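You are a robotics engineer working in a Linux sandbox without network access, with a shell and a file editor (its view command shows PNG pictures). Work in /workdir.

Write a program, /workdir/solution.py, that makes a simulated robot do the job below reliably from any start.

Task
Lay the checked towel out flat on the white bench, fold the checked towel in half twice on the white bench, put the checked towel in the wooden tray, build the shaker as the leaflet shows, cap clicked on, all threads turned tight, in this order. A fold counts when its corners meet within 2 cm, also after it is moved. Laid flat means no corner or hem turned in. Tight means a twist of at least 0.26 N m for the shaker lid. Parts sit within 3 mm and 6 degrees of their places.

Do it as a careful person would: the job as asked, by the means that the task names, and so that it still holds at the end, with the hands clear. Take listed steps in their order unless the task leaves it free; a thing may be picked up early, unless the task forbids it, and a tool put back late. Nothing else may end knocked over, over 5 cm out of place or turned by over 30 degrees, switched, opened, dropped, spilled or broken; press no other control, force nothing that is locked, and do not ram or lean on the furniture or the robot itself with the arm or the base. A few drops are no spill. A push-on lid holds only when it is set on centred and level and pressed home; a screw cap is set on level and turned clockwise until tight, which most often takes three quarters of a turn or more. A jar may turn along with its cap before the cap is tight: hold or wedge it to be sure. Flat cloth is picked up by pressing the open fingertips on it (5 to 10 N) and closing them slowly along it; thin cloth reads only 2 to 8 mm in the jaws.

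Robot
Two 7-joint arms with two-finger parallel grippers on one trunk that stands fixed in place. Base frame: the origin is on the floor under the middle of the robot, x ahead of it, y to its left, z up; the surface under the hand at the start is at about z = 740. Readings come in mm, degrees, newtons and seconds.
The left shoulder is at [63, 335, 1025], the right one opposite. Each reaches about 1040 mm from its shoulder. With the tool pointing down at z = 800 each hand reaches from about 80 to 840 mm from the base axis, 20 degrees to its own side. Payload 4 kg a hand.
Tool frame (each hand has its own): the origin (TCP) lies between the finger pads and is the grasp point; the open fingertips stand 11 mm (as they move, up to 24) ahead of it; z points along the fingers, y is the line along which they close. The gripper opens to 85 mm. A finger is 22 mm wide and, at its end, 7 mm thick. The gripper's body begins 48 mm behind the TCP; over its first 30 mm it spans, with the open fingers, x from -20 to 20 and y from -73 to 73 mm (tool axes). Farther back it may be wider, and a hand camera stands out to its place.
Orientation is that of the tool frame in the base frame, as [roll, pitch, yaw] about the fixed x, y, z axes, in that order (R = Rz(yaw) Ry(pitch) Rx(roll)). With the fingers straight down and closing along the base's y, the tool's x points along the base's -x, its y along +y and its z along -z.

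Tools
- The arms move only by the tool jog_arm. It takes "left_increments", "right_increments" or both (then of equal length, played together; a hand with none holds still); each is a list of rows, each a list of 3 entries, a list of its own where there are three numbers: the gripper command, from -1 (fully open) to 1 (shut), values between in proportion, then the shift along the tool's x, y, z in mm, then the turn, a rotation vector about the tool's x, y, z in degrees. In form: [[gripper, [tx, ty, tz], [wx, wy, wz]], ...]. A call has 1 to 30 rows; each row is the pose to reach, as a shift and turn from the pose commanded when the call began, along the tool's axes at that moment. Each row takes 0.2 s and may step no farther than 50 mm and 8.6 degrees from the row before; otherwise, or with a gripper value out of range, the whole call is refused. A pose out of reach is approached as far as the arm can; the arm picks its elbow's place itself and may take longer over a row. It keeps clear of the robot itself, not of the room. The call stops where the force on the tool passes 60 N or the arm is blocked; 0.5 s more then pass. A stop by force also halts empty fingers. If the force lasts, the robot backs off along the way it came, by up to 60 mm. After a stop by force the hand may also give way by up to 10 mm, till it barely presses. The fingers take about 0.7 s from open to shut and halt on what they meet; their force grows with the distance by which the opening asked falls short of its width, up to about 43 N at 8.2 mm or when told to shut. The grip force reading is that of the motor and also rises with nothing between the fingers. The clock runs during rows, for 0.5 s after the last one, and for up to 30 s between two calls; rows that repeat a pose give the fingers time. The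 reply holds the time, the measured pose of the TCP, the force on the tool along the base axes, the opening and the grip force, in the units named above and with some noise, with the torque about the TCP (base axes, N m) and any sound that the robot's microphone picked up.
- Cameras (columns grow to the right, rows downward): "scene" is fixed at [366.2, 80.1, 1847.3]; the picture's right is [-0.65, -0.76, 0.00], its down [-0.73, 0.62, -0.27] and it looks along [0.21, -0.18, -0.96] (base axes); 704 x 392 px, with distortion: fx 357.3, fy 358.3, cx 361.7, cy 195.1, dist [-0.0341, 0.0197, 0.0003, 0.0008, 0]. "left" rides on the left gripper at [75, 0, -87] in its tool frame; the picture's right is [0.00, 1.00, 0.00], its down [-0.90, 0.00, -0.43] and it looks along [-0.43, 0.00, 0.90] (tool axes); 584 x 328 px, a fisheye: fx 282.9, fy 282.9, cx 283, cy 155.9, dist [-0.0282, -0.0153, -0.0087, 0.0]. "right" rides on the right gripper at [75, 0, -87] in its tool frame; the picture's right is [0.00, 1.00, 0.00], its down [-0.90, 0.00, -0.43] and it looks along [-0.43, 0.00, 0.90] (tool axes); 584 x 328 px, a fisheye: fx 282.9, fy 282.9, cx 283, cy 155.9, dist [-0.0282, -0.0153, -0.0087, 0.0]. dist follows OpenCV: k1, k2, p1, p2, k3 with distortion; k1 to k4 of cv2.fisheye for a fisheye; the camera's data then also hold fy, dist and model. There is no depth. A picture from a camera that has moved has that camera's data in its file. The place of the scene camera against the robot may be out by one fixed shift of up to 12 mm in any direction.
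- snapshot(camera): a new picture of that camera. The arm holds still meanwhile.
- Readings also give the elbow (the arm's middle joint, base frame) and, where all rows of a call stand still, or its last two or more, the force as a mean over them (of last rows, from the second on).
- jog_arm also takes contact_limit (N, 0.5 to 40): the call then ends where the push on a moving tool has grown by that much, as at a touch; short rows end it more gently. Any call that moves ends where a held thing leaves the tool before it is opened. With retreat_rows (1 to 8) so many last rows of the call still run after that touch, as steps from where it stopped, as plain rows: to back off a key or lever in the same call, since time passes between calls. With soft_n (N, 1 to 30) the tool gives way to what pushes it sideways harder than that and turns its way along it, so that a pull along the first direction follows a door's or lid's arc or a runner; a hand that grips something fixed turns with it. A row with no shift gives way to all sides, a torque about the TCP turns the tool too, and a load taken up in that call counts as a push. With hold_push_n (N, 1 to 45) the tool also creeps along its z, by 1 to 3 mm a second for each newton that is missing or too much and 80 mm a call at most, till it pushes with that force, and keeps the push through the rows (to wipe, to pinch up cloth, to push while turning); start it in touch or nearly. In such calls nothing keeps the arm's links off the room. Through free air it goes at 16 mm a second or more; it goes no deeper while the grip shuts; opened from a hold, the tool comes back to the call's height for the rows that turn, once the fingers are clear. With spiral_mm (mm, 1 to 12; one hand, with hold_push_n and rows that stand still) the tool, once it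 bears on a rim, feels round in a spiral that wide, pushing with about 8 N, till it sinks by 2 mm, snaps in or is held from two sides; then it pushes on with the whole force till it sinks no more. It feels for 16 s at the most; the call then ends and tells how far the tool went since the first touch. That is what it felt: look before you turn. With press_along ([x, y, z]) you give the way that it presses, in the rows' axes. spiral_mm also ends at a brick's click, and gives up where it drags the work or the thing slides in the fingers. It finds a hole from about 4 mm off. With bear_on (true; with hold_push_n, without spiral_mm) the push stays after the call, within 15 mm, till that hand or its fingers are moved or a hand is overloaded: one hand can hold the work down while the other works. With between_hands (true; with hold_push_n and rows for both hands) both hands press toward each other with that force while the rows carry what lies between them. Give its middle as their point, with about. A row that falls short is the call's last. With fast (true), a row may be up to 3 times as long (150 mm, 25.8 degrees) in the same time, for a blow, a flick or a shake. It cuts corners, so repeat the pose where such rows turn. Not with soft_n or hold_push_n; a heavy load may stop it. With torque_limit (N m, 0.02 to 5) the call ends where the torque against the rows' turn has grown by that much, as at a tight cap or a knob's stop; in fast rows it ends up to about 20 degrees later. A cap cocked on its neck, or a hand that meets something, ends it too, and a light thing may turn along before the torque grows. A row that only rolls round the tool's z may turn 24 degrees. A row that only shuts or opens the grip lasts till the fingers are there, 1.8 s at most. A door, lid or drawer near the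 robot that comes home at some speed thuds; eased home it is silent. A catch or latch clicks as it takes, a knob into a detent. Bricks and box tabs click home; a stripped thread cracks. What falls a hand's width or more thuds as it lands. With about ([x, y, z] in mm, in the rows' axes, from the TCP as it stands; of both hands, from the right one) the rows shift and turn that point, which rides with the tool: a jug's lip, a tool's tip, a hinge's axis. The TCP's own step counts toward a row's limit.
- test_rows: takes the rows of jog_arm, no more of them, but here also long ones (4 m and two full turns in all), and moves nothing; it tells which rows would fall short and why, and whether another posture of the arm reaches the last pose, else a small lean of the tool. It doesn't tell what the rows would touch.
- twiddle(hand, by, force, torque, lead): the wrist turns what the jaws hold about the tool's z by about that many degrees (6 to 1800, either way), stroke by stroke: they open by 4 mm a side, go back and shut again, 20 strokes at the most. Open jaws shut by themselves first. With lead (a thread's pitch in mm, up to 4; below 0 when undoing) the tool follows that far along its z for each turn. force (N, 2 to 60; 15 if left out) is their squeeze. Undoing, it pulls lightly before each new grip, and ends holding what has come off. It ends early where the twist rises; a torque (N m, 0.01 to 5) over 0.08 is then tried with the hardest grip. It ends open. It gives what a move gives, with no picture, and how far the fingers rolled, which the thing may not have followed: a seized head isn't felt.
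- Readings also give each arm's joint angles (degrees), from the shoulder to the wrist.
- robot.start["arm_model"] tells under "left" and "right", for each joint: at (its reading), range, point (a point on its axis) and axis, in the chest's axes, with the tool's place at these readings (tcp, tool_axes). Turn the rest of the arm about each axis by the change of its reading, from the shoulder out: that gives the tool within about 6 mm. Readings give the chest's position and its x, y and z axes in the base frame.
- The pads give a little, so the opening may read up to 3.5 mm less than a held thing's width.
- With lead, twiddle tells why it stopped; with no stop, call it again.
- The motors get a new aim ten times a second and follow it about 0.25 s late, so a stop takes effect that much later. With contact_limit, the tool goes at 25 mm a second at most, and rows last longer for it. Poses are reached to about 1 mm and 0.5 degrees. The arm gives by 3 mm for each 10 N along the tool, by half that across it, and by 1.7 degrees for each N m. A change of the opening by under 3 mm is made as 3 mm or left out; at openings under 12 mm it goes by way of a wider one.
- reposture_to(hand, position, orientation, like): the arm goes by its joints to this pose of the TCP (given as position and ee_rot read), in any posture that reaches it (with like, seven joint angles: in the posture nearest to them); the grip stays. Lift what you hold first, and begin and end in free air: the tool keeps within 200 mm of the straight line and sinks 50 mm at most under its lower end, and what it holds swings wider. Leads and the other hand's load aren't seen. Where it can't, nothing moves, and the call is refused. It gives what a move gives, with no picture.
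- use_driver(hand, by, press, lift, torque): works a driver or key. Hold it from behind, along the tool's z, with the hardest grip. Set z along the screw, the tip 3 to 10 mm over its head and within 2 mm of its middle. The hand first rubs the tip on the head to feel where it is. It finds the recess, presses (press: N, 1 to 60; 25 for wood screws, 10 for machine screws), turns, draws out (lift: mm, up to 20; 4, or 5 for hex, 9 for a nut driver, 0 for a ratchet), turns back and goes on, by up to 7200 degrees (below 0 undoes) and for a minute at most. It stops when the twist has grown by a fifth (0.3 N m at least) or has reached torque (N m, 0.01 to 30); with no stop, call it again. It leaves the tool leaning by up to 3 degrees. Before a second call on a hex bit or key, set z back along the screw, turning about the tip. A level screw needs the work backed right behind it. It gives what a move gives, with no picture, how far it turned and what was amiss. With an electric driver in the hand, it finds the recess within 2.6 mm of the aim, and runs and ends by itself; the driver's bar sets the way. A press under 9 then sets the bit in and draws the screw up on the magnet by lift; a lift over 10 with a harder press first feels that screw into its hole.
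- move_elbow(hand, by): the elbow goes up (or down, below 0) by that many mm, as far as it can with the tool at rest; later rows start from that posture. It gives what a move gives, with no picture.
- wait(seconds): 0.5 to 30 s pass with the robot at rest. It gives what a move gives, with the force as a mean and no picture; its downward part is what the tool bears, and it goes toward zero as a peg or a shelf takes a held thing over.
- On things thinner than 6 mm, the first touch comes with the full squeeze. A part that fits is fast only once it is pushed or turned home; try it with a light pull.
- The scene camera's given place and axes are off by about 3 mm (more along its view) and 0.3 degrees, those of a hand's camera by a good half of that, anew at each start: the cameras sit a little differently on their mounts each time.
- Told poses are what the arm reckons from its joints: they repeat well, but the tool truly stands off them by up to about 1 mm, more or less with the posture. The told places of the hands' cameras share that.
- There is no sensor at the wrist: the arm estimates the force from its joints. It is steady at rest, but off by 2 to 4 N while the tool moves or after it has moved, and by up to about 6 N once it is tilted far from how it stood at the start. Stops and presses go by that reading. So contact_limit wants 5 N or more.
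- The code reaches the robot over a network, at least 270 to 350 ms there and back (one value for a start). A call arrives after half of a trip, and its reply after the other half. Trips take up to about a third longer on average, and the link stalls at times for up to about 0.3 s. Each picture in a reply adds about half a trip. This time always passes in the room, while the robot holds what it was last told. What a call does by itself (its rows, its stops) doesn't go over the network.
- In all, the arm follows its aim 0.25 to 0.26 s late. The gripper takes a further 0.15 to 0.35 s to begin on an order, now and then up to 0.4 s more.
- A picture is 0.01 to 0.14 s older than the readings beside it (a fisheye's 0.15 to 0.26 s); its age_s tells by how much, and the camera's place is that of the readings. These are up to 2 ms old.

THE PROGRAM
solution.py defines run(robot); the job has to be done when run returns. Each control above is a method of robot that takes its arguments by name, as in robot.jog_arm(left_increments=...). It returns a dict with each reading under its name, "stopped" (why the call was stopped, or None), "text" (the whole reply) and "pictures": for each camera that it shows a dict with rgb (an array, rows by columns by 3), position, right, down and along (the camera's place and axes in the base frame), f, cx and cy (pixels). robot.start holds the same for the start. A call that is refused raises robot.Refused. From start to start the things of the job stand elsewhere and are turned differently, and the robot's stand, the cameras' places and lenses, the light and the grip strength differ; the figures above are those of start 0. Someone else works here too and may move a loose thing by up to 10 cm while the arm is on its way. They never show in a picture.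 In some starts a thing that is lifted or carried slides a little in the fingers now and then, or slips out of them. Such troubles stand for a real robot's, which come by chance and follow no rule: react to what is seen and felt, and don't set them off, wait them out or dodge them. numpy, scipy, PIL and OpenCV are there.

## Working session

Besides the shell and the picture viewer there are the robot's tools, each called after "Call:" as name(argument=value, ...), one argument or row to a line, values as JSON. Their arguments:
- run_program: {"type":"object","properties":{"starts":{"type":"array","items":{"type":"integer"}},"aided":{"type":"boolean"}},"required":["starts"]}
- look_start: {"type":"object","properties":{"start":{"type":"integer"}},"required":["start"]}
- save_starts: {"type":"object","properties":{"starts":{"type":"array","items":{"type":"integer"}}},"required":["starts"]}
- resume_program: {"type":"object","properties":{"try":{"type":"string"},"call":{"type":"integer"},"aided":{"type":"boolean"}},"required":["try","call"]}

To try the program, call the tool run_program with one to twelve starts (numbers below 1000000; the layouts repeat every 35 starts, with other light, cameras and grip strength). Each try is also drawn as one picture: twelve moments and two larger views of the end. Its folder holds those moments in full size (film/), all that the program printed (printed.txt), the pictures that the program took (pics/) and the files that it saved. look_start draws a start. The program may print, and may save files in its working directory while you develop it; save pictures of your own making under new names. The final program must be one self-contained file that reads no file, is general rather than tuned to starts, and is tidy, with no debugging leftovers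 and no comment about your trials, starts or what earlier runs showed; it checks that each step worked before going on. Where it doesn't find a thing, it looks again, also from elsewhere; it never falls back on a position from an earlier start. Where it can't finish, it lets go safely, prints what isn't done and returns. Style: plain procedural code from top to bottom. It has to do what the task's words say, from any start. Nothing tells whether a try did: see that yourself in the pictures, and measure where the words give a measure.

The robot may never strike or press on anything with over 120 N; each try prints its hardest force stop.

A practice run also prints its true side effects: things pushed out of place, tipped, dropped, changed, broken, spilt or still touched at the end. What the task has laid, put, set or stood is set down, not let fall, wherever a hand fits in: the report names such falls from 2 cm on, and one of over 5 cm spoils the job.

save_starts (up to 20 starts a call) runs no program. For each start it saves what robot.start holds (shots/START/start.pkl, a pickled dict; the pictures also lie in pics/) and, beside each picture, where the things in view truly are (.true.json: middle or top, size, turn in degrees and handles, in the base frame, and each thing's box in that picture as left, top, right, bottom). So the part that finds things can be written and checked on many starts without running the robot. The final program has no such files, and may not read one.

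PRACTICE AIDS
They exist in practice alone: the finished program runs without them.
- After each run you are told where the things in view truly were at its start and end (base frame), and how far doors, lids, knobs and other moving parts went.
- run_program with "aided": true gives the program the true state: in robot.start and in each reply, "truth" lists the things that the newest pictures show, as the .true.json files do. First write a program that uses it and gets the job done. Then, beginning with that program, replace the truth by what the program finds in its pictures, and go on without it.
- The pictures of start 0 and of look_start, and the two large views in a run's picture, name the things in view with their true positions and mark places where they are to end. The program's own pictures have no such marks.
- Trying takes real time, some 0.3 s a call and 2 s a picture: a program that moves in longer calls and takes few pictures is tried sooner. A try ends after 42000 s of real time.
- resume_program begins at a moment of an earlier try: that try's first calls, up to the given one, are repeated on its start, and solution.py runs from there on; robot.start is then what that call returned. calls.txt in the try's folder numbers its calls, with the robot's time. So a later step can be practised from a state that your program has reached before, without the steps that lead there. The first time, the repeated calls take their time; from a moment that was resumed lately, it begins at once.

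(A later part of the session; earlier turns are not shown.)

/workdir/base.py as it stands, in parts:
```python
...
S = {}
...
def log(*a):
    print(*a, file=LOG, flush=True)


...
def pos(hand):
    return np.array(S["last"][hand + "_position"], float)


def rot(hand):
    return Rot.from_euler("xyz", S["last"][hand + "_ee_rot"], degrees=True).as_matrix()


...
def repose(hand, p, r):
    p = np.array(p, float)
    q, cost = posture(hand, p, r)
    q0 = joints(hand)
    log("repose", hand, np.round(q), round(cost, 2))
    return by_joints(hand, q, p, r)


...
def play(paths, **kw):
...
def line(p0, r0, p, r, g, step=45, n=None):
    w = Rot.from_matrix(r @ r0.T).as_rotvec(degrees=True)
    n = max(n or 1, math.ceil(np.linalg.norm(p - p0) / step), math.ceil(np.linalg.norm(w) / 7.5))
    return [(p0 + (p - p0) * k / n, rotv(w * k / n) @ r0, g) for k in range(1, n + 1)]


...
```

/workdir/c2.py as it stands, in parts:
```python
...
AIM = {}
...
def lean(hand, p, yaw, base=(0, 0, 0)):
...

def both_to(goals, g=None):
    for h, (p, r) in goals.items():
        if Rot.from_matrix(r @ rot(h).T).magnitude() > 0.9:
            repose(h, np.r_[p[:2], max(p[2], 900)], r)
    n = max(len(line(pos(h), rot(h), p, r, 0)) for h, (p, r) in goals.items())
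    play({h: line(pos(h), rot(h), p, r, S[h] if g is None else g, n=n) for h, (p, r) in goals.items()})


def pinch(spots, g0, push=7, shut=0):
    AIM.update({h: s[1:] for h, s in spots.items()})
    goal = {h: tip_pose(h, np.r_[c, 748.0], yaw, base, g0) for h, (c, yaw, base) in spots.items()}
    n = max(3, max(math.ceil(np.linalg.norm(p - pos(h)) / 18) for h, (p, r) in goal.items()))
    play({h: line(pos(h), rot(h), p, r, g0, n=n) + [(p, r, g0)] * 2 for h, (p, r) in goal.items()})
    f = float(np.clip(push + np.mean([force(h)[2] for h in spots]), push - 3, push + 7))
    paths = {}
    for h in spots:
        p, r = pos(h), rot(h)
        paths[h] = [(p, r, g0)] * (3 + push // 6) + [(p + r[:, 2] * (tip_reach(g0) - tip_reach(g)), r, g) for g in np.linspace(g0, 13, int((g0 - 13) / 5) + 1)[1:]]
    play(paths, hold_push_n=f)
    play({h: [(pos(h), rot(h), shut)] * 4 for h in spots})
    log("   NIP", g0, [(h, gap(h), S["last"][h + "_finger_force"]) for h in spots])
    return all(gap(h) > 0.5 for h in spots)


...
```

```bash
cd /workdir; python3 - <<'E'
s=open('c2.py').read()
old=s[s.index("def both_to"):s.index("def pinch")]
new='''def glide(goals, g=None):
    n = max(len(line(pos(h), rot(h), p, r, 0)) for h, (p, r) in goals.items())
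    play({h: line(pos(h), rot(h), p, r, S[h] if g is None else g, n=n) for h, (p, r) in goals.items()})


def both_to(goals, g=None):
    turning = [h for h, (p, r) in goals.items() if Rot.from_matrix(r @ rot(h).T).magnitude() > 0.9]
    if turning and len(goals) == 2 and abs(pos('left')[1] - pos('right')[1]) < 150:
        glide({h: (p, lean(h, p, *AIM[h])) for h, (p, r) in goals.items()}, g)
    for h in turning:
        repose(h, np.r_[pos(h)[:2], max(pos(h)[2] - 40, 900)] if len(goals) == 2 else np.r_[goals[h][0][:2], 900], goals[h][1])
    glide(goals, g)


'''
s=s.replace(old,new)
open('c2.py','w').write(s)
E
cat base.py which.py see.py c2.py t12.py > solution.py; python3 -c "import ast;ast.parse(open('solution.py').read())"
```

```text
(no output)
```

Call:
run_program(
  starts=[0,1,2,9,24,20,27,5,7,11,12,16],
  aided=true,
)

```text
start 0: the program ran to its end; ended at 208 s after 82 calls; force stops 0; side effects: none; picture: runs/018_start0/film.png
truly, at the start (base frame, mm): checked towel middle [554.0, -120.0, 743.0], its own corners [[347.0, 43.0, 744.0], [586.0, -129.0, 743.0], [723.0, -298.0, 741.0], [488.0, -103.0, 742.0]], 57% lying open; white bench top [680.0, 210.0, 740.0], turned -90.0 degrees; linen tray top [576.0, 215.0, 746.0], turned -75.0 degrees; shaker bottle middle [656.0, -438.0, 823.0], turned -16.0 degrees; wire mixing ball middle [441.0, -326.0, 768.0], turned -88.0 degrees; strainer middle [531.0, -323.0, 767.0], turned -88.0 degrees; carry ring middle [533.0, -407.0, 752.0], turned -88.0 degrees; shaker lid middle [409.0, -460.0, 764.0], turned -154.0 degrees; spout cap middle [663.0, -356.0, 758.0], turned 114.0 degrees; grey draining board middle [533.0, -365.0, 746.0], turned -88.0 degrees; wooden tray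 middle [576.0, 215.0, 752.0], turned -75.0 degrees
truly, at the end (base frame, mm): checked towel middle [554.0, 119.0, 760.0], its own corners [[529.0, -63.0, 741.0], [548.0, -65.0, 744.0], [559.0, 106.0, 747.0], [581.0, 165.0, 747.0]], 31% lying open; white bench top [680.0, 210.0, 740.0], turned -90.0 degrees; linen tray top [576.0, 215.0, 746.0], turned -75.0 degrees; shaker bottle middle [656.0, -438.0, 823.0], turned -16.0 degrees; wire mixing ball middle [441.0, -326.0, 768.0], turned -88.0 degrees; strainer middle [531.0, -323.0, 767.0], turned -88.0 degrees; carry ring middle [533.0, -407.0, 752.0], turned -88.0 degrees; shaker lid middle [409.0, -460.0, 764.0], turned -154.0 degrees; spout cap middle [663.0, -356.0, 758.0], turned 114.0 degrees; wooden tray middle [576.0, 215.0, 752.0], turned -75.0 degrees; pink t-shirt middle [521.0, 483.0, 773.0], its own corners (two of the hem, then the upper outer ends) [[516.0, 485.0, 768.0], [520.0, 457.0, 741.0], [539.0, 532.0, 741.0], [565.0, 384.0, 741.0]], the middle of its top edge [593.0, 473.0, 742.0], 18% lying open; grey draining board middle [533.0, -365.0, 746.0], turned -88.0 degrees

start 1: the program ran to its end; ended at 214 s after 82 calls; force stops 0; side effects: none; picture: runs/018_start1/film.png
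truly, at the start (base frame, mm): checked towel middle [604.0, -120.0, 743.0], its own corners [[397.0, 43.0, 744.0], [636.0, -129.0, 743.0], [773.0, -298.0, 741.0], [538.0, -103.0, 742.0]], 57% lying open; white bench top [730.0, 210.0, 740.0], turned -90.0 degrees; linen tray top [607.0, 223.0, 746.0], turned -98.0 degrees; shaker bottle middle [650.0, -398.0, 823.0], turned -90.0 degrees; wire mixing ball middle [470.0, -318.0, 768.0], turned -90.0 degrees; strainer middle [560.0, -318.0, 767.0], turned -90.0 degrees; carry ring middle [558.0, -402.0, 752.0], turned -90.0 degrees; shaker lid middle [446.0, -442.0, 765.0], turned -126.0 degrees; spout cap middle [748.0, -433.0, 750.0], turned 161.0 degrees; grey draining board middle [560.0, -360.0, 746.0], turned -90.0 degrees
truly, at the end (base frame, mm): checked towel middle [583.0, 224.0, 762.0], its own corners [[560.0, 125.0, 761.0], [632.0, 125.0, 789.0], [500.0, 135.0, 747.0], [581.0, 133.0, 747.0]], 23% lying open; white bench top [730.0, 210.0, 740.0], turned -90.0 degrees; linen tray top [607.0, 223.0, 746.0], turned -98.0 degrees; shaker bottle middle [650.0, -398.0, 823.0], turned -90.0 degrees; wire mixing ball middle [470.0, -318.0, 768.0], turned -90.0 degrees; strainer middle [560.0, -318.0, 767.0], turned -90.0 degrees; carry ring middle [558.0, -402.0, 752.0], turned -90.0 degrees; shaker lid middle [446.0, -442.0, 765.0], turned -126.0 degrees; spout cap middle [748.0, -433.0, 750.0], turned 161.0 degrees; wooden tray middle [607.0, 223.0, 752.0], turned -98.0 degrees; pink t-shirt middle [571.0, 483.0, 773.0], its own corners (two of the hem, then the upper outer ends) [[566.0, 485.0, 768.0], [570.0, 457.0, 741.0], [589.0, 532.0, 741.0], [615.0, 384.0, 741.0]], the middle of its top edge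 [643.0, 473.0, 742.0], 18% lying open; grey draining board middle [560.0, -360.0, 746.0], turned -90.0 degrees; shaker leaflet middle [938.0, -220.0, 873.0], turned -84.0 degrees

start 2: the program ran to its end; ended at 94 s after 30 calls; force stops 0; side effects: none; picture: runs/018_start2/film.png
truly, at the start (base frame, mm): checked towel middle [604.0, -220.0, 743.0], its own corners [[397.0, -57.0, 744.0], [636.0, -229.0, 743.0], [773.0, -398.0, 741.0], [538.0, -203.0, 742.0]], 57% lying open; white bench top [730.0, 110.0, 740.0], turned -90.0 degrees; linen tray top [698.0, 138.0, 746.0], turned -99.0 degrees; shaker bottle middle [668.0, -516.0, 823.0], turned -124.0 degrees; wire mixing ball middle [470.0, -418.0, 768.0], turned -90.0 degrees; strainer middle [560.0, -418.0, 767.0], turned -90.0 degrees; carry ring middle [558.0, -502.0, 752.0], turned -90.0 degrees; shaker lid middle [427.0, -483.0, 767.0], turned -173.0 degrees; spout cap middle [472.0, -562.0, 750.0], turned -161.0 degrees; wooden tray middle [698.0, 138.0, 752.0], turned -99.0 degrees; grey draining board middle [560.0, -460.0, 746.0], turned -90.0 degrees
truly, at the end (base frame, mm): checked towel middle [566.0, -334.0, 755.0], its own corners [[540.0, -310.0, 742.0], [828.0, -329.0, 741.0], [461.0, -376.0, 741.0], [336.0, -389.0, 711.0]], 37% lying open; white bench top [730.0, 110.0, 740.0], turned -90.0 degrees; linen tray top [698.0, 138.0, 746.0], turned -99.0 degrees; shaker bottle middle [668.0, -516.0, 823.0], turned -124.0 degrees; wire mixing ball middle [470.0, -418.0, 768.0], turned -90.0 degrees; strainer middle [560.0, -418.0, 767.0], turned -90.0 degrees; carry ring middle [558.0, -502.0, 752.0], turned -90.0 degrees; shaker lid middle [427.0,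 -483.0, 767.0], turned -173.0 degrees; spout cap middle [472.0, -562.0, 750.0], turned -161.0 degrees; grey draining board middle [560.0, -460.0, 746.0], turned -90.0 degrees; wooden tray middle [698.0, 138.0, 752.0], turned -99.0 degrees; shaker leaflet middle [943.0, -322.0, 873.0], turned -91.0 degrees
EXC RuntimeError: not flat

start 9: the program ran to its end; ended at 223 s after 83 calls; force stops 0; side effects: none; picture: runs/018_start9/film.png
truly, at the start (base frame, mm): checked towel middle [504.0, -220.0, 743.0], its own corners [[297.0, -57.0, 744.0], [536.0, -229.0, 743.0], [673.0, -398.0, 741.0], [438.0, -203.0, 742.0]], 57% lying open; white bench top [630.0, 110.0, 740.0], turned -90.0 degrees; linen tray top [483.0, 143.0, 746.0], turned -94.0 degrees; shaker bottle middle [601.0, -507.0, 823.0], turned 33.0 degrees; wire mixing ball middle [379.0, -415.0, 768.0], turned -90.0 degrees; strainer middle [469.0, -415.0, 767.0], turned -90.0 degrees; carry ring middle [468.0, -499.0, 752.0], turned -90.0 degrees; shaker lid middle [371.0, -499.0, 767.0], turned -90.0 degrees; spout cap middle [554.0, -415.0, 758.0], turned -90.0 degrees; wooden tray middle [483.0, 143.0, 752.0], turned -94.0 degrees; grey draining board middle [469.0, -457.0, 746.0], turned -90.0 degrees; shaker leaflet middle [805.0, -263.0, 873.0], turned -89.0 degrees
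truly, at the end (base frame, mm): checked towel middle [457.0, 126.0, 765.0], its own corners [[463.0, 34.0, 741.0], [543.0, -23.0, 745.0], [357.0, 66.0, 761.0], [382.0, 103.0, 747.0]], 27% lying open; white bench top [630.0, 110.0, 740.0], turned -90.0 degrees; linen tray top [483.0, 143.0, 746.0], turned -94.0 degrees; shaker bottle middle [601.0, -507.0, 823.0], turned 33.0 degrees; wire mixing ball middle [379.0, -415.0, 768.0], turned -90.0 degrees; strainer middle [469.0, -415.0, 767.0], turned -90.0 degrees; carry ring middle [468.0, -499.0, 752.0], turned -90.0 degrees; shaker lid middle [371.0, -499.0, 767.0], turned -90.0 degrees; spout cap middle [554.0, -415.0, 758.0], turned -90.0 degrees; pink t-shirt middle [471.0, 383.0, 773.0], its own corners (two of the hem, then the upper outer ends) [[466.0, 385.0, 768.0], [470.0, 357.0, 741.0], [489.0, 432.0, 741.0], [515.0, 284.0, 741.0]], the middle of its top edge [543.0, 373.0, 742.0], 18% lying open; wooden tray middle [483.0, 143.0, 752.0], turned -94.0 degrees; grey draining board middle [469.0, -457.0, 746.0], turned -90.0 degrees; shaker leaflet middle [805.0, -263.0, 873.0], turned -89.0 degrees

start 24: the program ran to its end; ended at 228 s after 83 calls; force stops 0; side effects: none; picture: runs/018_start24/film.png
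truly, at the start (base frame, mm): checked towel middle [504.0, -170.0, 743.0], its own corners [[297.0, -7.0, 744.0], [536.0, -179.0, 743.0], [673.0, -348.0, 741.0], [438.0, -153.0, 742.0]], 57% lying open; white bench top [630.0, 160.0, 740.0], turned -90.0 degrees; linen tray top [548.0, 128.0, 746.0], turned -99.0 degrees; shaker bottle middle [550.0, -448.0, 823.0], turned -90.0 degrees; wire mixing ball middle [370.0, -368.0, 768.0], turned -90.0 degrees; strainer middle [647.0, -388.0, 759.0], turned 102.0 degrees; carry ring middle [467.0, -454.0, 752.0], turned 167.0 degrees; shaker lid middle [375.0, -457.0, 767.0], turned -180.0 degrees; spout cap middle [680.0, -467.0, 750.0], turned -64.0 degrees; wooden tray middle [548.0, 128.0, 752.0], turned -99.0 degrees; grey draining board middle [460.0, -410.0, 746.0], turned -90.0 degrees
truly, at the end (base frame, mm): checked towel middle [543.0, 93.0, 760.0], its own corners [[667.0, -31.0, 741.0], [573.0, -67.0, 741.0], [429.0, 46.0, 752.0], [455.0, 45.0, 747.0]], 34% lying open; white bench top [630.0, 160.0, 740.0], turned -90.0 degrees; linen tray top [550.0, 133.0, 746.0], turned -98.0 degrees; shaker bottle middle [550.0, -448.0, 823.0], turned -90.0 degrees; wire mixing ball middle [370.0, -368.0, 768.0], turned -90.0 degrees; strainer middle [647.0, -388.0, 759.0], turned 102.0 degrees; carry ring middle [467.0, -454.0, 752.0], turned 167.0 degrees; shaker lid middle [375.0, -457.0, 767.0], turned -180.0 degrees; spout cap middle [680.0, -467.0, 750.0], turned -64.0 degrees; wooden tray middle [550.0, 133.0, 752.0], turned -98.0 degrees; pink t-shirt middle [471.0, 433.0, 773.0], its own corners (two of the hem, then the upper outer ends) [[466.0, 435.0, 768.0], [470.0, 407.0, 741.0], [489.0, 482.0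, 741.0], [515.0, 334.0, 741.0]], the middle of its top edge [543.0, 423.0, 742.0], 18% lying open; grey draining board middle [460.0, -410.0, 746.0], turned -90.0 degrees; shaker leaflet middle [832.0, -263.0, 873.0], turned -85.0 degrees

start 20: the program ran to its end; ended at 219 s after 82 calls; force stops 0; side effects: none; picture: runs/018_start20/film.png
truly, at the start (base frame, mm): checked towel middle [454.0, -170.0, 743.0], its own corners [[247.0, -7.0, 744.0], [486.0, -179.0, 743.0], [623.0, -348.0, 741.0], [388.0, -153.0, 742.0]], 57% lying open; white bench top [580.0, 160.0, 740.0], turned -90.0 degrees; linen tray top [465.0, 153.0, 746.0], turned -93.0 degrees; shaker bottle middle [637.0, -453.0, 815.0], turned 126.0 degrees; wire mixing ball middle [359.0, -403.0, 767.0], turned -75.0 degrees; strainer middle [398.0, -375.0, 767.0], turned -94.0 degrees; carry ring middle [390.0, -458.0, 752.0], turned -94.0 degrees; shaker lid middle [245.0, -492.0, 763.0], turned 131.0 degrees; spout cap middle [268.0, -394.0, 758.0], turned 14.0 degrees; grey draining board middle [395.0, -416.0, 746.0], turned -94.0 degrees; wooden tray middle [465.0, 153.0, 752.0], turned -93.0 degrees; shaker leaflet middle [762.0, -171.0, 873.0], turned -93.0 degrees
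truly, at the end (base frame, mm): checked towel middle [438.0, 113.0, 761.0], its own corners [[538.0, 20.0, 741.0], [475.0, -57.0, 741.0], [324.0, 80.0, 762.0], [396.0, 80.0, 747.0]], 31% lying open; white bench top [580.0, 160.0, 740.0], turned -90.0 degrees; linen tray top [465.0, 153.0, 746.0], turned -93.0 degrees; shaker bottle middle [637.0, -453.0, 815.0], turned 126.0 degrees; wire mixing ball middle [359.0, -403.0, 767.0], turned -75.0 degrees; strainer middle [398.0, -375.0, 767.0], turned -94.0 degrees; carry ring middle [390.0, -458.0, 752.0], turned -94.0 degrees; shaker lid middle [245.0, -492.0, 763.0], turned 131.0 degrees; spout cap middle [268.0, -394.0, 758.0], turned 14.0 degrees; wooden tray middle [465.0, 153.0, 752.0], turned -93.0 degrees; pink t-shirt middle [421.0, 433.0, 773.0], its own corners (two of the hem, then the upper outer ends) [[416.0, 435.0, 768.0], [420.0, 407.0, 741.0], [439.0, 482.0, 741.0], [465.0, 334.0, 741.0]], the middle of its top edge [493.0, 423.0, 742.0], 18% lying open; grey draining board middle [395.0, -416.0, 746.0], turned -94.0 degrees; shaker leaflet middle [762.0, -171.0, 873.0], turned -93.0 degrees

start 27: the program ran to its end; ended at 215 s after 82 calls; force stops 0; side effects: none; picture: runs/018_start27/film.png
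truly, at the start (base frame, mm): checked towel middle [604.0, -70.0, 743.0], its own corners [[397.0, 93.0, 744.0], [636.0, -79.0, 743.0], [773.0, -248.0, 741.0], [538.0, -53.0, 742.0]], 57% lying open; white bench top [730.0, 260.0, 740.0], turned -90.0 degrees; linen tray top [641.0, 288.0, 746.0], turned -82.0 degrees; shaker bottle middle [646.0, -349.0, 823.0], turned -88.0 degrees; wire mixing ball middle [464.0, -275.0, 768.0], turned -88.0 degrees; strainer middle [554.0, -272.0, 767.0], turned -88.0 degrees; carry ring middle [555.0, -356.0, 752.0], turned -88.0 degrees; shaker lid middle [404.0, -348.0, 764.0], turned 65.0 degrees; spout cap middle [828.0, -358.0, 750.0], turned -16.0 degrees; grey draining board middle [555.0, -314.0, 746.0], turned -88.0 degrees; wooden tray middle [641.0, 288.0, 752.0], turned -82.0 degrees
truly, at the end (base frame, mm): checked towel middle [643.0, 281.0, 761.0], its own corners [[579.0, 185.0, 747.0], [603.0, 186.0, 760.0], [575.0, 197.0, 750.0], [573.0, 201.0, 747.0]], 22% lying open; white bench top [730.0, 260.0, 740.0], turned -90.0 degrees; linen tray top [641.0, 288.0, 746.0], turned -82.0 degrees; shaker bottle middle [646.0, -349.0, 823.0], turned -88.0 degrees; wire mixing ball middle [464.0, -275.0, 768.0], turned -88.0 degrees; strainer middle [554.0, -272.0, 767.0], turned -88.0 degrees; carry ring middle [555.0, -356.0, 752.0], turned -88.0 degrees; shaker lid middle [404.0, -348.0, 764.0], turned 65.0 degrees; spout cap middle [828.0, -358.0, 750.0], turned -16.0 degrees; wooden tray middle [641.0, 288.0, 752.0], turned -82.0 degrees; pink t-shirt middle [571.0, 533.0, 773.0], its own corners (two of the hem, then the upper outer ends) [[566.0, 535.0, 768.0], [570.0, 507.0, 741.0], [589.0, 582.0, 741.0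], [615.0, 434.0, 741.0]], the middle of its top edge [643.0, 523.0, 742.0], 18% lying open; grey draining board middle [555.0, -314.0, 746.0], turned -88.0 degrees

start 5: the program ran to its end; ended at 239 s after 87 calls; force stops 0; side effects: none; picture: runs/018_start5/film.png
truly, at the start (base frame, mm): checked towel middle [604.0, -170.0, 743.0], its own corners [[397.0, -7.0, 744.0], [636.0, -179.0, 743.0], [773.0, -348.0, 741.0], [538.0, -153.0, 742.0]], 57% lying open; white bench top [730.0, 160.0, 740.0], turned -90.0 degrees; linen tray top [548.0, 141.0, 746.0], turned -89.0 degrees; shaker bottle middle [650.0, -448.0, 823.0], turned -90.0 degrees; wire mixing ball middle [401.0, -376.0, 759.0], turned -83.0 degrees; strainer middle [560.0, -368.0, 767.0], turned -90.0 degrees; carry ring middle [558.0, -452.0, 752.0], turned -90.0 degrees; shaker lid middle [462.0, -452.0, 767.0], turned -90.0 degrees; spout cap middle [783.0, -435.0, 750.0], turned 170.0 degrees; wooden tray middle [548.0, 141.0, 752.0], turned -89.0 degrees; grey draining board middle [560.0, -410.0, 746.0], turned -90.0 degrees
truly, at the end (base frame, mm): checked towel middle [526.0, 153.0, 761.0], its own corners [[411.0, 70.0, 747.0], [419.0, 110.0, 751.0], [432.0, 71.0, 749.0], [451.0, 155.0, 747.0]], 25% lying open; white bench top [730.0, 160.0, 740.0], turned -90.0 degrees; linen tray top [548.0, 141.0, 746.0], turned -89.0 degrees; shaker bottle middle [650.0, -448.0, 823.0], turned -90.0 degrees; wire mixing ball middle [401.0, -376.0, 759.0], turned -83.0 degrees; strainer middle [560.0, -368.0, 767.0], turned -90.0 degrees; carry ring middle [558.0, -452.0, 752.0], turned -90.0 degrees; shaker lid middle [462.0, -452.0, 767.0], turned -90.0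 degrees; spout cap middle [783.0, -435.0, 750.0], turned 170.0 degrees; wooden tray middle [548.0, 141.0, 752.0], turned -89.0 degrees; pink t-shirt middle [571.0, 433.0, 773.0], its own corners (two of the hem, then the upper outer ends) [[566.0, 435.0, 768.0], [570.0, 407.0, 741.0], [589.0, 482.0, 741.0], [615.0, 334.0, 741.0]], the middle of its top edge [643.0, 423.0, 742.0], 18% lying open; grey draining board middle [560.0, -410.0, 746.0], turned -90.0 degrees; shaker leaflet middle [935.0, -255.0, 873.0], turned -94.0 degrees

start 7: the program ran to its end; ended at 217 s after 80 calls; force stops 0; side effects: none; picture: runs/018_start7/film.png
truly, at the start (base frame, mm): checked towel middle [554.0, -120.0, 743.0], its own corners [[347.0, 43.0, 744.0], [586.0, -129.0, 743.0], [723.0, -298.0, 741.0], [488.0, -103.0, 742.0]], 57% lying open; white bench top [680.0, 210.0, 740.0], turned -90.0 degrees; linen tray top [652.0, 212.0, 746.0], turned -116.0 degrees; shaker bottle middle [618.0, -389.0, 823.0], turned -174.0 degrees; wire mixing ball middle [386.0, -332.0, 767.0], turned -121.0 degrees; strainer middle [503.0, -319.0, 767.0], turned -91.0 degrees; carry ring middle [501.0, -403.0, 752.0], turned -91.0 degrees; shaker lid middle [404.0, -402.0, 767.0], turned -91.0 degrees; spout cap middle [588.0, -320.0, 758.0], turned -91.0 degrees; grey draining board middle [503.0, -361.0, 746.0], turned -91.0 degrees; wooden tray middle [652.0, 212.0, 752.0], turned -116.0 degrees
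truly, at the end (base frame, mm): checked towel middle [609.0, 166.0, 756.0], its own corners [[545.0, 97.0, 741.0], [608.0, 45.0, 741.0], [565.0, 69.0, 757.0], [536.0, 63.0, 741.0]], 30% lying open; white bench top [680.0, 210.0, 740.0], turned -90.0 degrees; linen tray top [652.0, 212.0, 746.0], turned -116.0 degrees; shaker bottle middle [618.0, -389.0, 823.0], turned -174.0 degrees; wire mixing ball middle [386.0, -332.0, 767.0], turned -121.0 degrees; strainer middle [503.0, -319.0, 767.0], turned -91.0 degrees; carry ring middle [501.0, -403.0, 752.0], turned -91.0 degrees; shaker lid middle [404.0, -402.0, 767.0], turned -91.0 degrees; spout cap middle [588.0, -320.0, 758.0], turned -91.0 degrees; wooden tray middle [652.0, 212.0, 752.0], turned -116.0 degrees; grey draining board middle [503.0, -361.0, 746.0], turned -91.0 degrees; pink t-shirt middle [521.0, 483.0, 773.0], its own corners (two of the hem, then the upper outer ends) [[516.0, 485.0, 768.0], [520.0, 457.0, 741.0], [539.0, 532.0, 741.0], [565.0, 384.0, 741.0]], the middle of its top edge [593.0, 473.0, 742.0], 18% lying open; shaker leaflet middle [874.0, -229.0, 873.0], turned -92.0 degrees

start 11: the program ran to its end; ended at 247 s after 82 calls; force stops 0; side effects: linen tray was pushed out of place; picture: runs/018_start11/film.png
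truly, at the start (base frame, mm): checked towel middle [504.0, -220.0, 743.0], its own corners [[297.0, -57.0, 744.0], [536.0, -229.0, 743.0], [673.0, -398.0, 741.0], [438.0, -203.0, 742.0]], 57% lying open; white bench top [630.0, 110.0, 740.0], turned -90.0 degrees; linen tray top [595.0, 62.0, 746.0], turned -88.0 degrees; shaker bottle middle [550.0, -451.0, 823.0], turned -75.0 degrees; wire mixing ball middle [338.0, -453.0, 767.0], turned 34.0 degrees; strainer middle [460.0, -418.0, 767.0], turned -90.0 degrees; carry ring middle [458.0, -502.0, 752.0], turned -90.0 degrees; shaker lid middle [343.0, -545.0, 764.0], turned 120.0 degrees; spout cap middle [663.0, -490.0, 750.0], turned 34.0 degrees; grey draining board middle [460.0, -460.0, 746.0], turned -90.0 degrees; wooden tray middle [595.0, 62.0, 752.0], turned -88.0 degrees
truly, at the end (base frame, mm): checked towel middle [546.0, -183.0, 752.0], its own corners [[686.0, -187.0, 741.0], [510.0, -282.0, 741.0], [383.0, -232.0, 741.0], [406.0, -213.0, 741.0]], 34% lying open; white bench top [630.0, 110.0, 740.0], turned -90.0 degrees; linen tray top [628.0, 8.0, 746.0], turned -89.0 degrees; shaker bottle middle [550.0, -451.0, 823.0], turned -75.0 degrees; wire mixing ball middle [338.0, -453.0, 767.0], turned 34.0 degrees; strainer middle [460.0, -418.0, 767.0], turned -90.0 degrees; carry ring middle [458.0, -502.0, 752.0], turned -90.0 degrees; shaker lid middle [343.0, -545.0, 764.0], turned 120.0 degrees; spout cap middle [663.0, -490.0, 750.0], turned 34.0 degrees; wooden tray middle [628.0, 8.0, 752.0], turned -89.0 degrees; grey draining board middle [460.0, -460.0, 746.0], turned -90.0 degrees; pink t-shirt middle [471.0, 383.0, 773.0], its own corners (two of the hem, then the upper outer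 ends) [[466.0, 385.0, 768.0], [470.0, 357.0, 741.0], [489.0, 432.0, 741.0], [515.0, 284.0, 741.0]], the middle of its top edge [543.0, 373.0, 742.0], 18% lying open; shaker leaflet middle [830.0, -311.0, 873.0], turned -88.0 degrees

start 12: the program ran to its end; ended at 206 s after 82 calls; force stops 0; side effects: none; picture: runs/018_start12/film.png
truly, at the start (base frame, mm): checked towel middle [554.0, -120.0, 743.0], its own corners [[347.0, 43.0, 744.0], [586.0, -129.0, 743.0], [723.0, -298.0, 741.0], [488.0, -103.0, 742.0]], 57% lying open; white bench top [680.0, 210.0, 740.0], turned -90.0 degrees; linen tray top [601.0, 196.0, 746.0], turned -94.0 degrees; shaker bottle middle [692.0, -368.0, 815.0], turned -129.0 degrees; wire mixing ball middle [430.0, -367.0, 767.0], turned 108.0 degrees; strainer middle [517.0, -321.0, 767.0], turned -87.0 degrees; carry ring middle [567.0, -411.0, 752.0], turned 131.0 degrees; shaker lid middle [422.0, -444.0, 767.0], turned -91.0 degrees; spout cap middle [346.0, -375.0, 750.0], turned 140.0 degrees; grey draining board middle [519.0, -363.0, 746.0], turned -87.0 degrees; wooden tray middle [601.0, 196.0, 752.0], turned -94.0 degrees
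truly, at the end (base frame, mm): checked towel middle [597.0, 166.0, 764.0], its own corners [[649.0, 45.0, 768.0], [571.0, 58.0, 786.0], [514.0, 90.0, 741.0], [586.0, 96.0, 763.0]], 26% lying open; white bench top [680.0, 210.0, 740.0], turned -90.0 degrees; linen tray top [601.0, 196.0, 746.0], turned -94.0 degrees; shaker bottle middle [692.0, -368.0, 815.0], turned -129.0 degrees; wire mixing ball middle [430.0, -367.0, 767.0], turned 108.0 degrees; strainer middle [517.0, -321.0, 767.0], turned -87.0 degrees; carry ring middle [567.0, -411.0, 752.0], turned 131.0 degrees; shaker lid middle [422.0, -444.0, 767.0], turned -91.0 degrees; spout cap middle [346.0, -375.0, 750.0], turned 140.0 degrees; wooden tray middle [601.0, 196.0, 752.0], turned -94.0 degrees; pink t-shirt middle [521.0, 483.0, 773.0], its own corners (two of the hem, then the upper outer ends) [[516.0, 485.0, 768.0], [520.0, 457.0, 741.0], [539.0, 532.0, 741.0], [565.0, 384.0, 741.0]], the middle of its top edge [593.0, 473.0, 742.0], 18% lying open; grey draining board middle [519.0, -363.0, 746.0], turned -87.0 degrees; shaker leaflet middle [870.0, -174.0, 873.0], turned -83.0 degrees

start 16: the program ran to its end; ended at 221 s after 82 calls; force stops 0; side effects: none; picture: runs/018_start16/film.png
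truly, at the start (base frame, mm): checked towel middle [554.0, -170.0, 743.0], its own corners [[347.0, -7.0, 744.0], [586.0, -179.0, 743.0], [723.0, -348.0, 741.0], [488.0, -153.0, 742.0]], 57% lying open; white bench top [680.0, 160.0, 740.0], turned -90.0 degrees; linen tray top [559.0, 119.0, 746.0], turned -88.0 degrees; shaker bottle middle [635.0, -469.0, 823.0], turned -106.0 degrees; wire mixing ball middle [419.0, -368.0, 768.0], turned -89.0 degrees; strainer middle [509.0, -367.0, 767.0], turned -89.0 degrees; carry ring middle [509.0, -451.0, 752.0], turned -89.0 degrees; shaker lid middle [367.0, -493.0, 763.0], turned -11.0 degrees; spout cap middle [657.0, -406.0, 754.0], turned 91.0 degrees; grey draining board middle [510.0, -409.0, 746.0], turned -89.0 degrees; wooden tray middle [559.0, 119.0, 752.0], turned -88.0 degrees
truly, at the end (base frame, mm): checked towel middle [500.0, -119.0, 750.0], its own corners [[361.0, -210.0, 741.0], [361.0, -181.0, 741.0], [444.0, -179.0, 745.0], [434.0, -142.0, 741.0]], 28% lying open; white bench top [680.0, 160.0, 740.0], turned -90.0 degrees; linen tray top [551.0, 72.0, 746.0], turned -84.0 degrees; shaker bottle middle [635.0, -469.0, 823.0], turned -106.0 degrees; wire mixing ball middle [419.0, -368.0, 768.0], turned -89.0 degrees; strainer middle [509.0, -367.0, 767.0], turned -89.0 degrees; carry ring middle [509.0, -451.0, 752.0], turned -89.0 degrees; shaker lid middle [367.0, -493.0, 763.0], turned -11.0 degrees; spout cap middle [657.0, -407.0, 754.0], turned 91.0 degrees; wooden tray middle [551.0, 72.0, 752.0], turned -84.0 degrees; pink t-shirt middle [521.0, 433.0, 773.0], its own corners (two of the hem, then the upper outer ends) [[516.0, 434.0, 768.0], [520.0, 407.0, 741.0], [539.0, 482.0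, 741.0], [565.0, 334.0, 741.0]], the middle of its top edge [593.0, 423.0, 742.0], 18% lying open; grey draining board middle [510.0, -409.0, 746.0], turned -89.0 degrees; shaker leaflet middle [863.0, -285.0, 873.0], turned -91.0 degrees
```

```bash
cd /workdir; cat > sm.py <<'E'
import sys,re,json,numpy as np,itertools
for run in sys.argv[1:]:
    print('==',run)
    for l in open(run+'/log.txt'):
        m=re.match(r'\s+TW (.*) (\d+) (\[\[.*\]\]) (\S+) (\S+)',l)
        if m and m[1] not in('start',):
            T=np.array(json.loads(m[3]));d=lambda i,j:'%d,%d'%tuple((T[i]-T[j])[:2])
            if m[1] in('l1','flat'): print('  ',m[1],m[4],end=';')
            elif m[1] in('f1 pinched',): pass
            elif m[1] in ('f1','f2 pinched'): print('\n   ',m[1],m[2],'A-D',d(0,3),'B-C',d(1,2),'A-B',d(0,1),'D-C',d(3,2),end='')
            else: print('\n   ',m[1],m[2],'A-D',d(0,3),'B-C',d(1,2),'A-B',d(0,1),'D-C',d(3,2),'max %d'%max(np.linalg.norm(a-b) for a,b in itertools.combinations(T,2)),'top',m[5],end='')
        elif 'NIP' in l: print(' ',re.sub(r"[\[\]'(),]|eft|ight",'',l.strip()),end=';')
        elif re.search('stopped|short|meet|Refus|Error',l): print('\n    !!',l.strip()[-130:],end='')
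    print()
E
python3 sm.py runs/018_*
```

```text
== runs/018_start0
  NIP 50 l 4.0 5.9 r 2.7 11.8;   l1 0.56;  NIP 46 l 2.3 42.9 r 2.3 42.4;   flat 0.97;  NIP 44 l 2.7 12.2 r 2.3 43.0;
    f1 45 A-D 0,9 B-C -1,8 A-B 3,315 D-C 2,314  NIP 56 l 7.6 39.4 r 4.8 9.9;
    f2 pinched 53 A-D -4,14 B-C -1,-1 A-B -11,272 D-C -8,257
    f2 up 56 A-D -4,-12 B-C -1,1 A-B -2,1 D-C 1,14 max 24 top 949.0
    f2 laid 59 A-D -3,-28 B-C -3,10 A-B 0,14 D-C 0,52 max 52 top 775.0
    f2 66 A-D -3,-28 B-C -2,12 A-B 0,13 D-C 1,53 max 53 top 787.0  NIP scoop 1.7;
    t pinched 74 A-D -3,-28 B-C -2,12 A-B 0,14 D-C 1,54 max 54 top 786.0
    t up 76 A-D -99,-116 B-C -70,-69 A-B 1,14 D-C 30,61 max 171 top 953.0
    t hang 79 A-D -106,-208 B-C -95,-184 A-B -4,13 D-C 7,37 max 243 top 884.0
    stowed 82 A-D -52,-228 B-C -11,-171 A-B -19,2 D-C 22,59 max 233 top 811.0
== runs/018_start1
  NIP 50 l 4.5 6.0 r 4.9 4.0;   l1 0.59;  NIP 46 l 3.5 5.0 r 2.8 5.6;   flat 0.98;  NIP 44 l 2.4 39.6 r 2.4 40.5;
    f1 45 A-D 3,11 B-C -1,11 A-B 12,315 D-C 8,315  NIP 56 l 8.0 29.7 r 3.1 16.4;
    f2 pinched 53 A-D -4,10 B-C -2,9 A-B 15,269 D-C 17,268
    f2 up 56 A-D 95,78 B-C 174,-80 A-B -53,159 D-C 26,1 max 198 top 944.0
    f2 laid 59 A-D 79,16 B-C 214,-73 A-B -94,120 D-C 41,31 max 226 top 793.0
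    f2 66 A-D 77,15 B-C 212,-77 A-B -93,122 D-C 42,30 max 225 top 789.0  NIP 54 l 3.1 40.4;
    t pinched 74 A-D 75,7 B-C 210,-89 A-B -93,125 D-C 42,29 max 228 top 794.0
    t up 76 A-D -4,-43 B-C 124,-42 A-B -60,29 D-C 68,30 max 132 top 983.0
    t hang 79 A-D -20,-3 B-C 118,-11 A-B -60,45 D-C 78,37 max 118 top 922.0
    stowed 82 A-D -21,-8 B-C 132,-10 A-B -72,0 D-C 81,-2 max 138 top 793.0
== runs/018_start11
  NIP 50 l 4.0 6.1 r 4.8 5.1;   l1 0.6;  NIP 46 l 2.5 39.8 r 2.5 39.6;   flat 0.97;  NIP 44 l 2.8 9.8 r 3.2 4.2;
    f1 45 A-D 1,10 B-C 0,8 A-B 10,315 D-C 9,313  NIP 66 l 2.5 16.3 r 12.0 38.9;
    f2 pinched 53 A-D -6,9 B-C 1,5 A-B 23,261 D-C 30,257
    f2 up 56 A-D 176,114 B-C 100,-76 A-B 89,201 D-C 13,11 max 233 top 952.0
    f2 laid 59 A-D 275,20 B-C 121,-51 A-B 177,91 D-C 23,20 max 300 top 793.0
    f2 66 A-D 275,20 B-C 121,-51 A-B 177,91 D-C 23,20 max 300 top 792.0  NIP scoop 30.5;
    t pinched 74 A-D 280,25 B-C 127,-49 A-B 176,93 D-C 23,19 max 306 top 790.0
    t up 76 A-D 280,26 B-C 127,-50 A-B 176,95 D-C 23,19 max 306 top 789.0
    t hang 79 A-D 280,26 B-C 127,-50 A-B 176,95 D-C 23,19 max 306 top 789.0
    stowed 82 A-D 280,26 B-C 127,-50 A-B 176,95 D-C 23,19 max 306 top 789.0
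== runs/018_start12
  NIP 50 l 4.2 4.3 r 4.2 6.2;   l1 0.6;  NIP 46 l 2.7 14.6 r 3.0 4.1;   flat 0.96;  NIP 44 l 2.3 38.7 r 2.3 39.2;
    f1 45 A-D -2,6 B-C -1,5 A-B 2,316 D-C 3,315  NIP 56 l 7.2 17.0 r 5.3 10.5;
    f2 pinched 53 A-D -4,18 B-C -4,5 A-B 16,278 D-C 16,265
    f2 up 56 A-D 182,113 B-C 110,-74 A-B 82,202 D-C 10,15 max 234 top 947.0
    f2 laid 59 A-D 295,-13 B-C 126,-38 A-B 175,82 D-C 6,57 max 304 top 799.0
    f2 66 A-D 300,-25 B-C 131,-46 A-B 175,83 D-C 6,62 max 308 top 794.0  NIP 54 l 3.0 18.0;
    t pinched 74 A-D 294,-24 B-C 127,-47 A-B 164,85 D-C -3,62 max 294 top 790.0
    t up 76 A-D 112,-17 B-C 109,-65 A-B 75,68 D-C 72,20 max 184 top 965.0
    t hang 79 A-D 93,-25 B-C 93,-68 A-B 90,57 D-C 90,14 max 183 top 899.0
    stowed 82 A-D 63,-51 B-C 57,-32 A-B 78,-13 D-C 72,6 max 144 top 792.0
== runs/018_start16
  NIP 50 l 3.2 38.8 r 4.5 6.1;   l1 0.55;  NIP 46 l 2.9 13.0 r 2.4 38.8;   flat 0.9;  NIP 44 l 2.4 38.6 r 2.4 39.1;
    f1 45 A-D -77,18 B-C -79,8 A-B 4,314 D-C 2,304  NIP 56 l 2.4 16.2 r 5.6 7.3;
    f2 pinched 53 A-D -79,14 B-C -90,20 A-B 17,251 D-C 6,257
    f2 up 56 A-D -43,24 B-C -70,34 A-B 12,23 D-C -15,33 max 97 top 950.0
    f2 laid 59 A-D -69,-58 B-C -80,-3 A-B 2,-19 D-C -9,36 max 90 top 792.0
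    f2 66 A-D -70,-58 B-C -81,-4 A-B 1,-17 D-C -10,37 max 90 top 793.0  NIP scoop 30.1;
    t pinched 74 A-D -73,-68 B-C -83,-2 A-B 0,-30 D-C -10,36 max 99 top 791.0
    t up 76 A-D -73,-68 B-C -83,-2 A-B 0,-29 D-C -10,37 max 99 top 791.0
    t hang 79 A-D -73,-68 B-C -83,-2 A-B 0,-29 D-C -10,37 max 99 top 791.0
    stowed 82 A-D -73,-68 B-C -83,-2 A-B 0,-29 D-C -10,37 max 99 top 791.0
== runs/018_start2
  NIP 50 l 4.4 3.1 r 3.6 5.5;   l1 0.59;  NIP 46 l 0.8 0.5 r 2.9 10.2;   flat 0.37;
    !! if tru('checked towel', S['shot'])['lies_open'] < 0.9: raise RuntimeError('not flat')
    !! RuntimeError: not flat
== runs/018_start20
  NIP 50 l 4.3 3.3 r 4.3 3.7;   l1 0.6;  NIP 46 l 4.1 3.6 r 3.2 4.7;   flat 0.99;  NIP 44 l 3.2 5.0 r 2.8 9.0;
    f1 45 A-D 0,9 B-C -2,9 A-B 3,315 D-C 1,315  NIP 66 l 6.9 9.6 r 14.4 30.9;
    f2 pinched 53 A-D 0,14 B-C -5,9 A-B 7,266 D-C 2,261
    f2 up 56 A-D 133,88 B-C 148,-65 A-B -24,156 D-C -9,3 max 183 top 952.0
    f2 laid 59 A-D 151,8 B-C 157,-80 A-B -12,125 D-C -6,37 max 200 top 784.0
    f2 66 A-D 151,6 B-C 156,-83 A-B -11,125 D-C -6,36 max 201 top 778.0  NIP scoop 7.6;
    t pinched 74 A-D 152,0 B-C 158,-87 A-B -12,123 D-C -6,36 max 205 top 773.0
    t up 76 A-D 35,-5 B-C 107,-131 A-B -31,142 D-C 41,16 max 171 top 974.0
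    t hang 79 A-D 128,-57 B-C 167,-154 A-B 9,97 D-C 48,0 max 227 top 906.0
    stowed 82 A-D 142,-60 B-C 151,-137 A-B 63,77 D-C 72,0 max 223 top 800.0
== runs/018_start24
  NIP 50 l 3.6 7.2 r 3.1 6.0;   l1 0.59;  NIP 46 l 2.5 34.4 r 3.1 5.3;   flat 1.0;  NIP 44 l 2.5 35.0 r 2.8 11.8;
    f1 46 A-D 0,4 B-C 0,6 A-B 3,313 D-C 3,315  NIP 46 l 2.0 35.1 r 2.8 13.8;
    f2 pinched 54 A-D -2,10 B-C -1,5 A-B 5,277 D-C 6,272
    f2 up 57 A-D 106,75 B-C 115,-92 A-B -12,168 D-C -3,1 max 168 top 944.0
    f2 laid 60 A-D 196,58 B-C 124,-73 A-B 63,154 D-C -9,23 max 204 top 788.0
    f2 67 A-D 195,58 B-C 124,-74 A-B 64,154 D-C -7,22 max 204 top 785.0  NIP scoop 2.5;
    t pinched 75 A-D 196,56 B-C 125,-74 A-B 64,153 D-C -7,23 max 204 top 786.0
    t up 77 A-D 104,35 B-C 104,-112 A-B 19,150 D-C 19,3 max 153 top 966.0
    t hang 80 A-D 162,-46 B-C 126,-157 A-B 65,96 D-C 29,-15 max 201 top 906.0
    stowed 83 A-D 212,-76 B-C 144,-113 A-B 94,36 D-C 26,-1 max 250 top 791.0
== runs/018_start27
  NIP 50 l 4.5 4.6 r 3.8 4.7;   l1 0.6;  NIP 46 l 3.5 4.0 r 3.2 3.6;   flat 0.98;  NIP 44 l 2.9 8.0 r 3.2 3.2;
    f1 45 A-D -2,7 B-C -1,5 A-B 1,316 D-C 2,314  NIP 56 l 6.4 10.0 r 5.8 20.1;
    f2 pinched 53 A-D -3,10 B-C -2,1 A-B 10,267 D-C 11,258
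    f2 up 56 A-D -5,-6 B-C -2,-1 A-B -9,12 D-C -6,17 max 25 top 942.0
    f2 laid 59 A-D -7,-37 B-C -3,29 A-B -6,12 D-C -2,78 max 78 top 782.0
    f2 66 A-D -8,-37 B-C -3,29 A-B -6,12 D-C -1,78 max 78 top 783.0  NIP 54 l 8.0 27.1;
    t pinched 74 A-D -11,-38 B-C -4,21 A-B -6,12 D-C 1,71 max 71 top 785.0
    t up 76 A-D -1,-5 B-C 17,10 A-B -15,17 D-C 3,32 max 35 top 957.0
    t hang 79 A-D -9,-20 B-C 24,-17 A-B -23,15 D-C 10,18 max 38 top 895.0
    stowed 82 A-D 6,-16 B-C 28,-11 A-B -24,-1 D-C -2,4 max 35 top 813.0
== runs/018_start5
  NIP 50 l 4.1 6.4 r 3.1 6.4;   l1 0.58;  NIP 46 l 2.7 10.8 r 3.7 2.3;   flat 0.97;  NIP 44 l 2.4 24.5 r 5.4 5.1;
    f1 46 A-D 3,33 B-C -35,41 A-B 15,306 D-C -23,314  NIP 46 l 0.0 19.8 r 4.4 4.2;  NIP 70 l 7.1 6.9;
    f2 pinched 58 A-D 3,45 B-C -40,40 A-B 12,273 D-C -31,268
    f2 up 61 A-D 2,-11 B-C -44,5 A-B 5,3 D-C -41,19 max 61 top 951.0
    f2 laid 64 A-D 1,-84 B-C -52,56 A-B 7,-43 D-C -46,97 max 107 top 793.0
    f2 71 A-D 2,-88 B-C -53,55 A-B 8,-43 D-C -47,100 max 110 top 793.0  NIP 54 l 4.8 6.7;
    t pinched 79 A-D -5,-88 B-C -45,55 A-B 3,-44 D-C -37,99 max 105 top 792.0
    t up 81 A-D -24,-28 B-C -12,19 A-B 6,17 D-C 18,64 max 87 top 983.0
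    t hang 84 A-D -25,-28 B-C -14,19 A-B 4,18 D-C 15,65 max 87 top 916.0
    stowed 87 A-D -40,-85 B-C -13,39 A-B -8,-40 D-C 19,84 max 93 top 802.0
== runs/018_start7
  NIP 50 l 3.6 11.2 r 4.0 8.1;   l1 0.59;  NIP 46 l 2.5 15.6 r 2.9 8.1;   flat 0.99;  NIP 44 l 2.9 8.0 r 2.9 6.8;
    f1 45 A-D -2,5 B-C 0,5 A-B 2,315 D-C 4,315  NIP 56 l 6.5 8.2;
    f2 pinched 53 A-D -1,5 B-C -4,3 A-B 7,310 D-C 4,308
    f2 up 56 A-D 11,31 B-C -6,6 A-B -34,96 D-C -51,71 max 109 top 960.0
    f2 laid 59 A-D 20,31 B-C 53,-4 A-B -34,89 D-C -1,54 max 95 top 798.0
    f2 64 A-D 20,32 B-C 54,-3 A-B -35,89 D-C -1,54 max 95 top 788.0  NIP scoop 2.5;
    t pinched 72 A-D 19,30 B-C 56,1 A-B -37,88 D-C 0,59 max 95 top 785.0
    t up 74 A-D 23,24 B-C 48,-14 A-B -32,104 D-C -7,66 max 108 top 961.0
    t hang 77 A-D 14,38 B-C 52,-14 A-B -43,95 D-C -5,43 max 104 top 892.0
    stowed 80 A-D 9,34 B-C 43,-24 A-B -63,52 D-C -29,-6 max 81 top 787.0
== runs/018_start9
  NIP 50 l 3.5 8.0 r 2.7 11.4;   l1 0.6;  NIP 46 l 2.7 6.0 r 2.7 8.0;   flat 0.97;  NIP 44 l 2.7 16.6 r 2.7 10.2;
    f1 46 A-D 0,5 B-C -1,5 A-B 4,316 D-C 3,316  NIP 56 l 2.3 41.2 r 3.1 6.4;
    f2 pinched 54 A-D -3,12 B-C 0,1 A-B 26,270 D-C 29,259
    f2 up 57 A-D 77,34 B-C 171,-93 A-B -94,135 D-C 0,8 max 205 top 949.0
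    f2 laid 60 A-D 141,33 B-C 183,-90 A-B -47,148 D-C -5,25 max 220 top 789.0
    f2 67 A-D 142,33 B-C 183,-91 A-B -46,149 D-C -5,25 max 220 top 790.0  NIP 54 l 3.5 7.1;
    t pinched 75 A-D 134,16 B-C 189,-108 A-B -56,151 D-C -1,27 max 233 top 787.0
    t up 77 A-D 29,63 B-C 175,-26 A-B -113,114 D-C 33,25 max 191 top 965.0
    t hang 80 A-D 75,24 B-C 164,-58 A-B -60,110 D-C 29,28 max 174 top 905.0
    stowed 83 A-D 81,-69 B-C 186,-89 A-B -80,57 D-C 25,37 max 206 top 796.0
```

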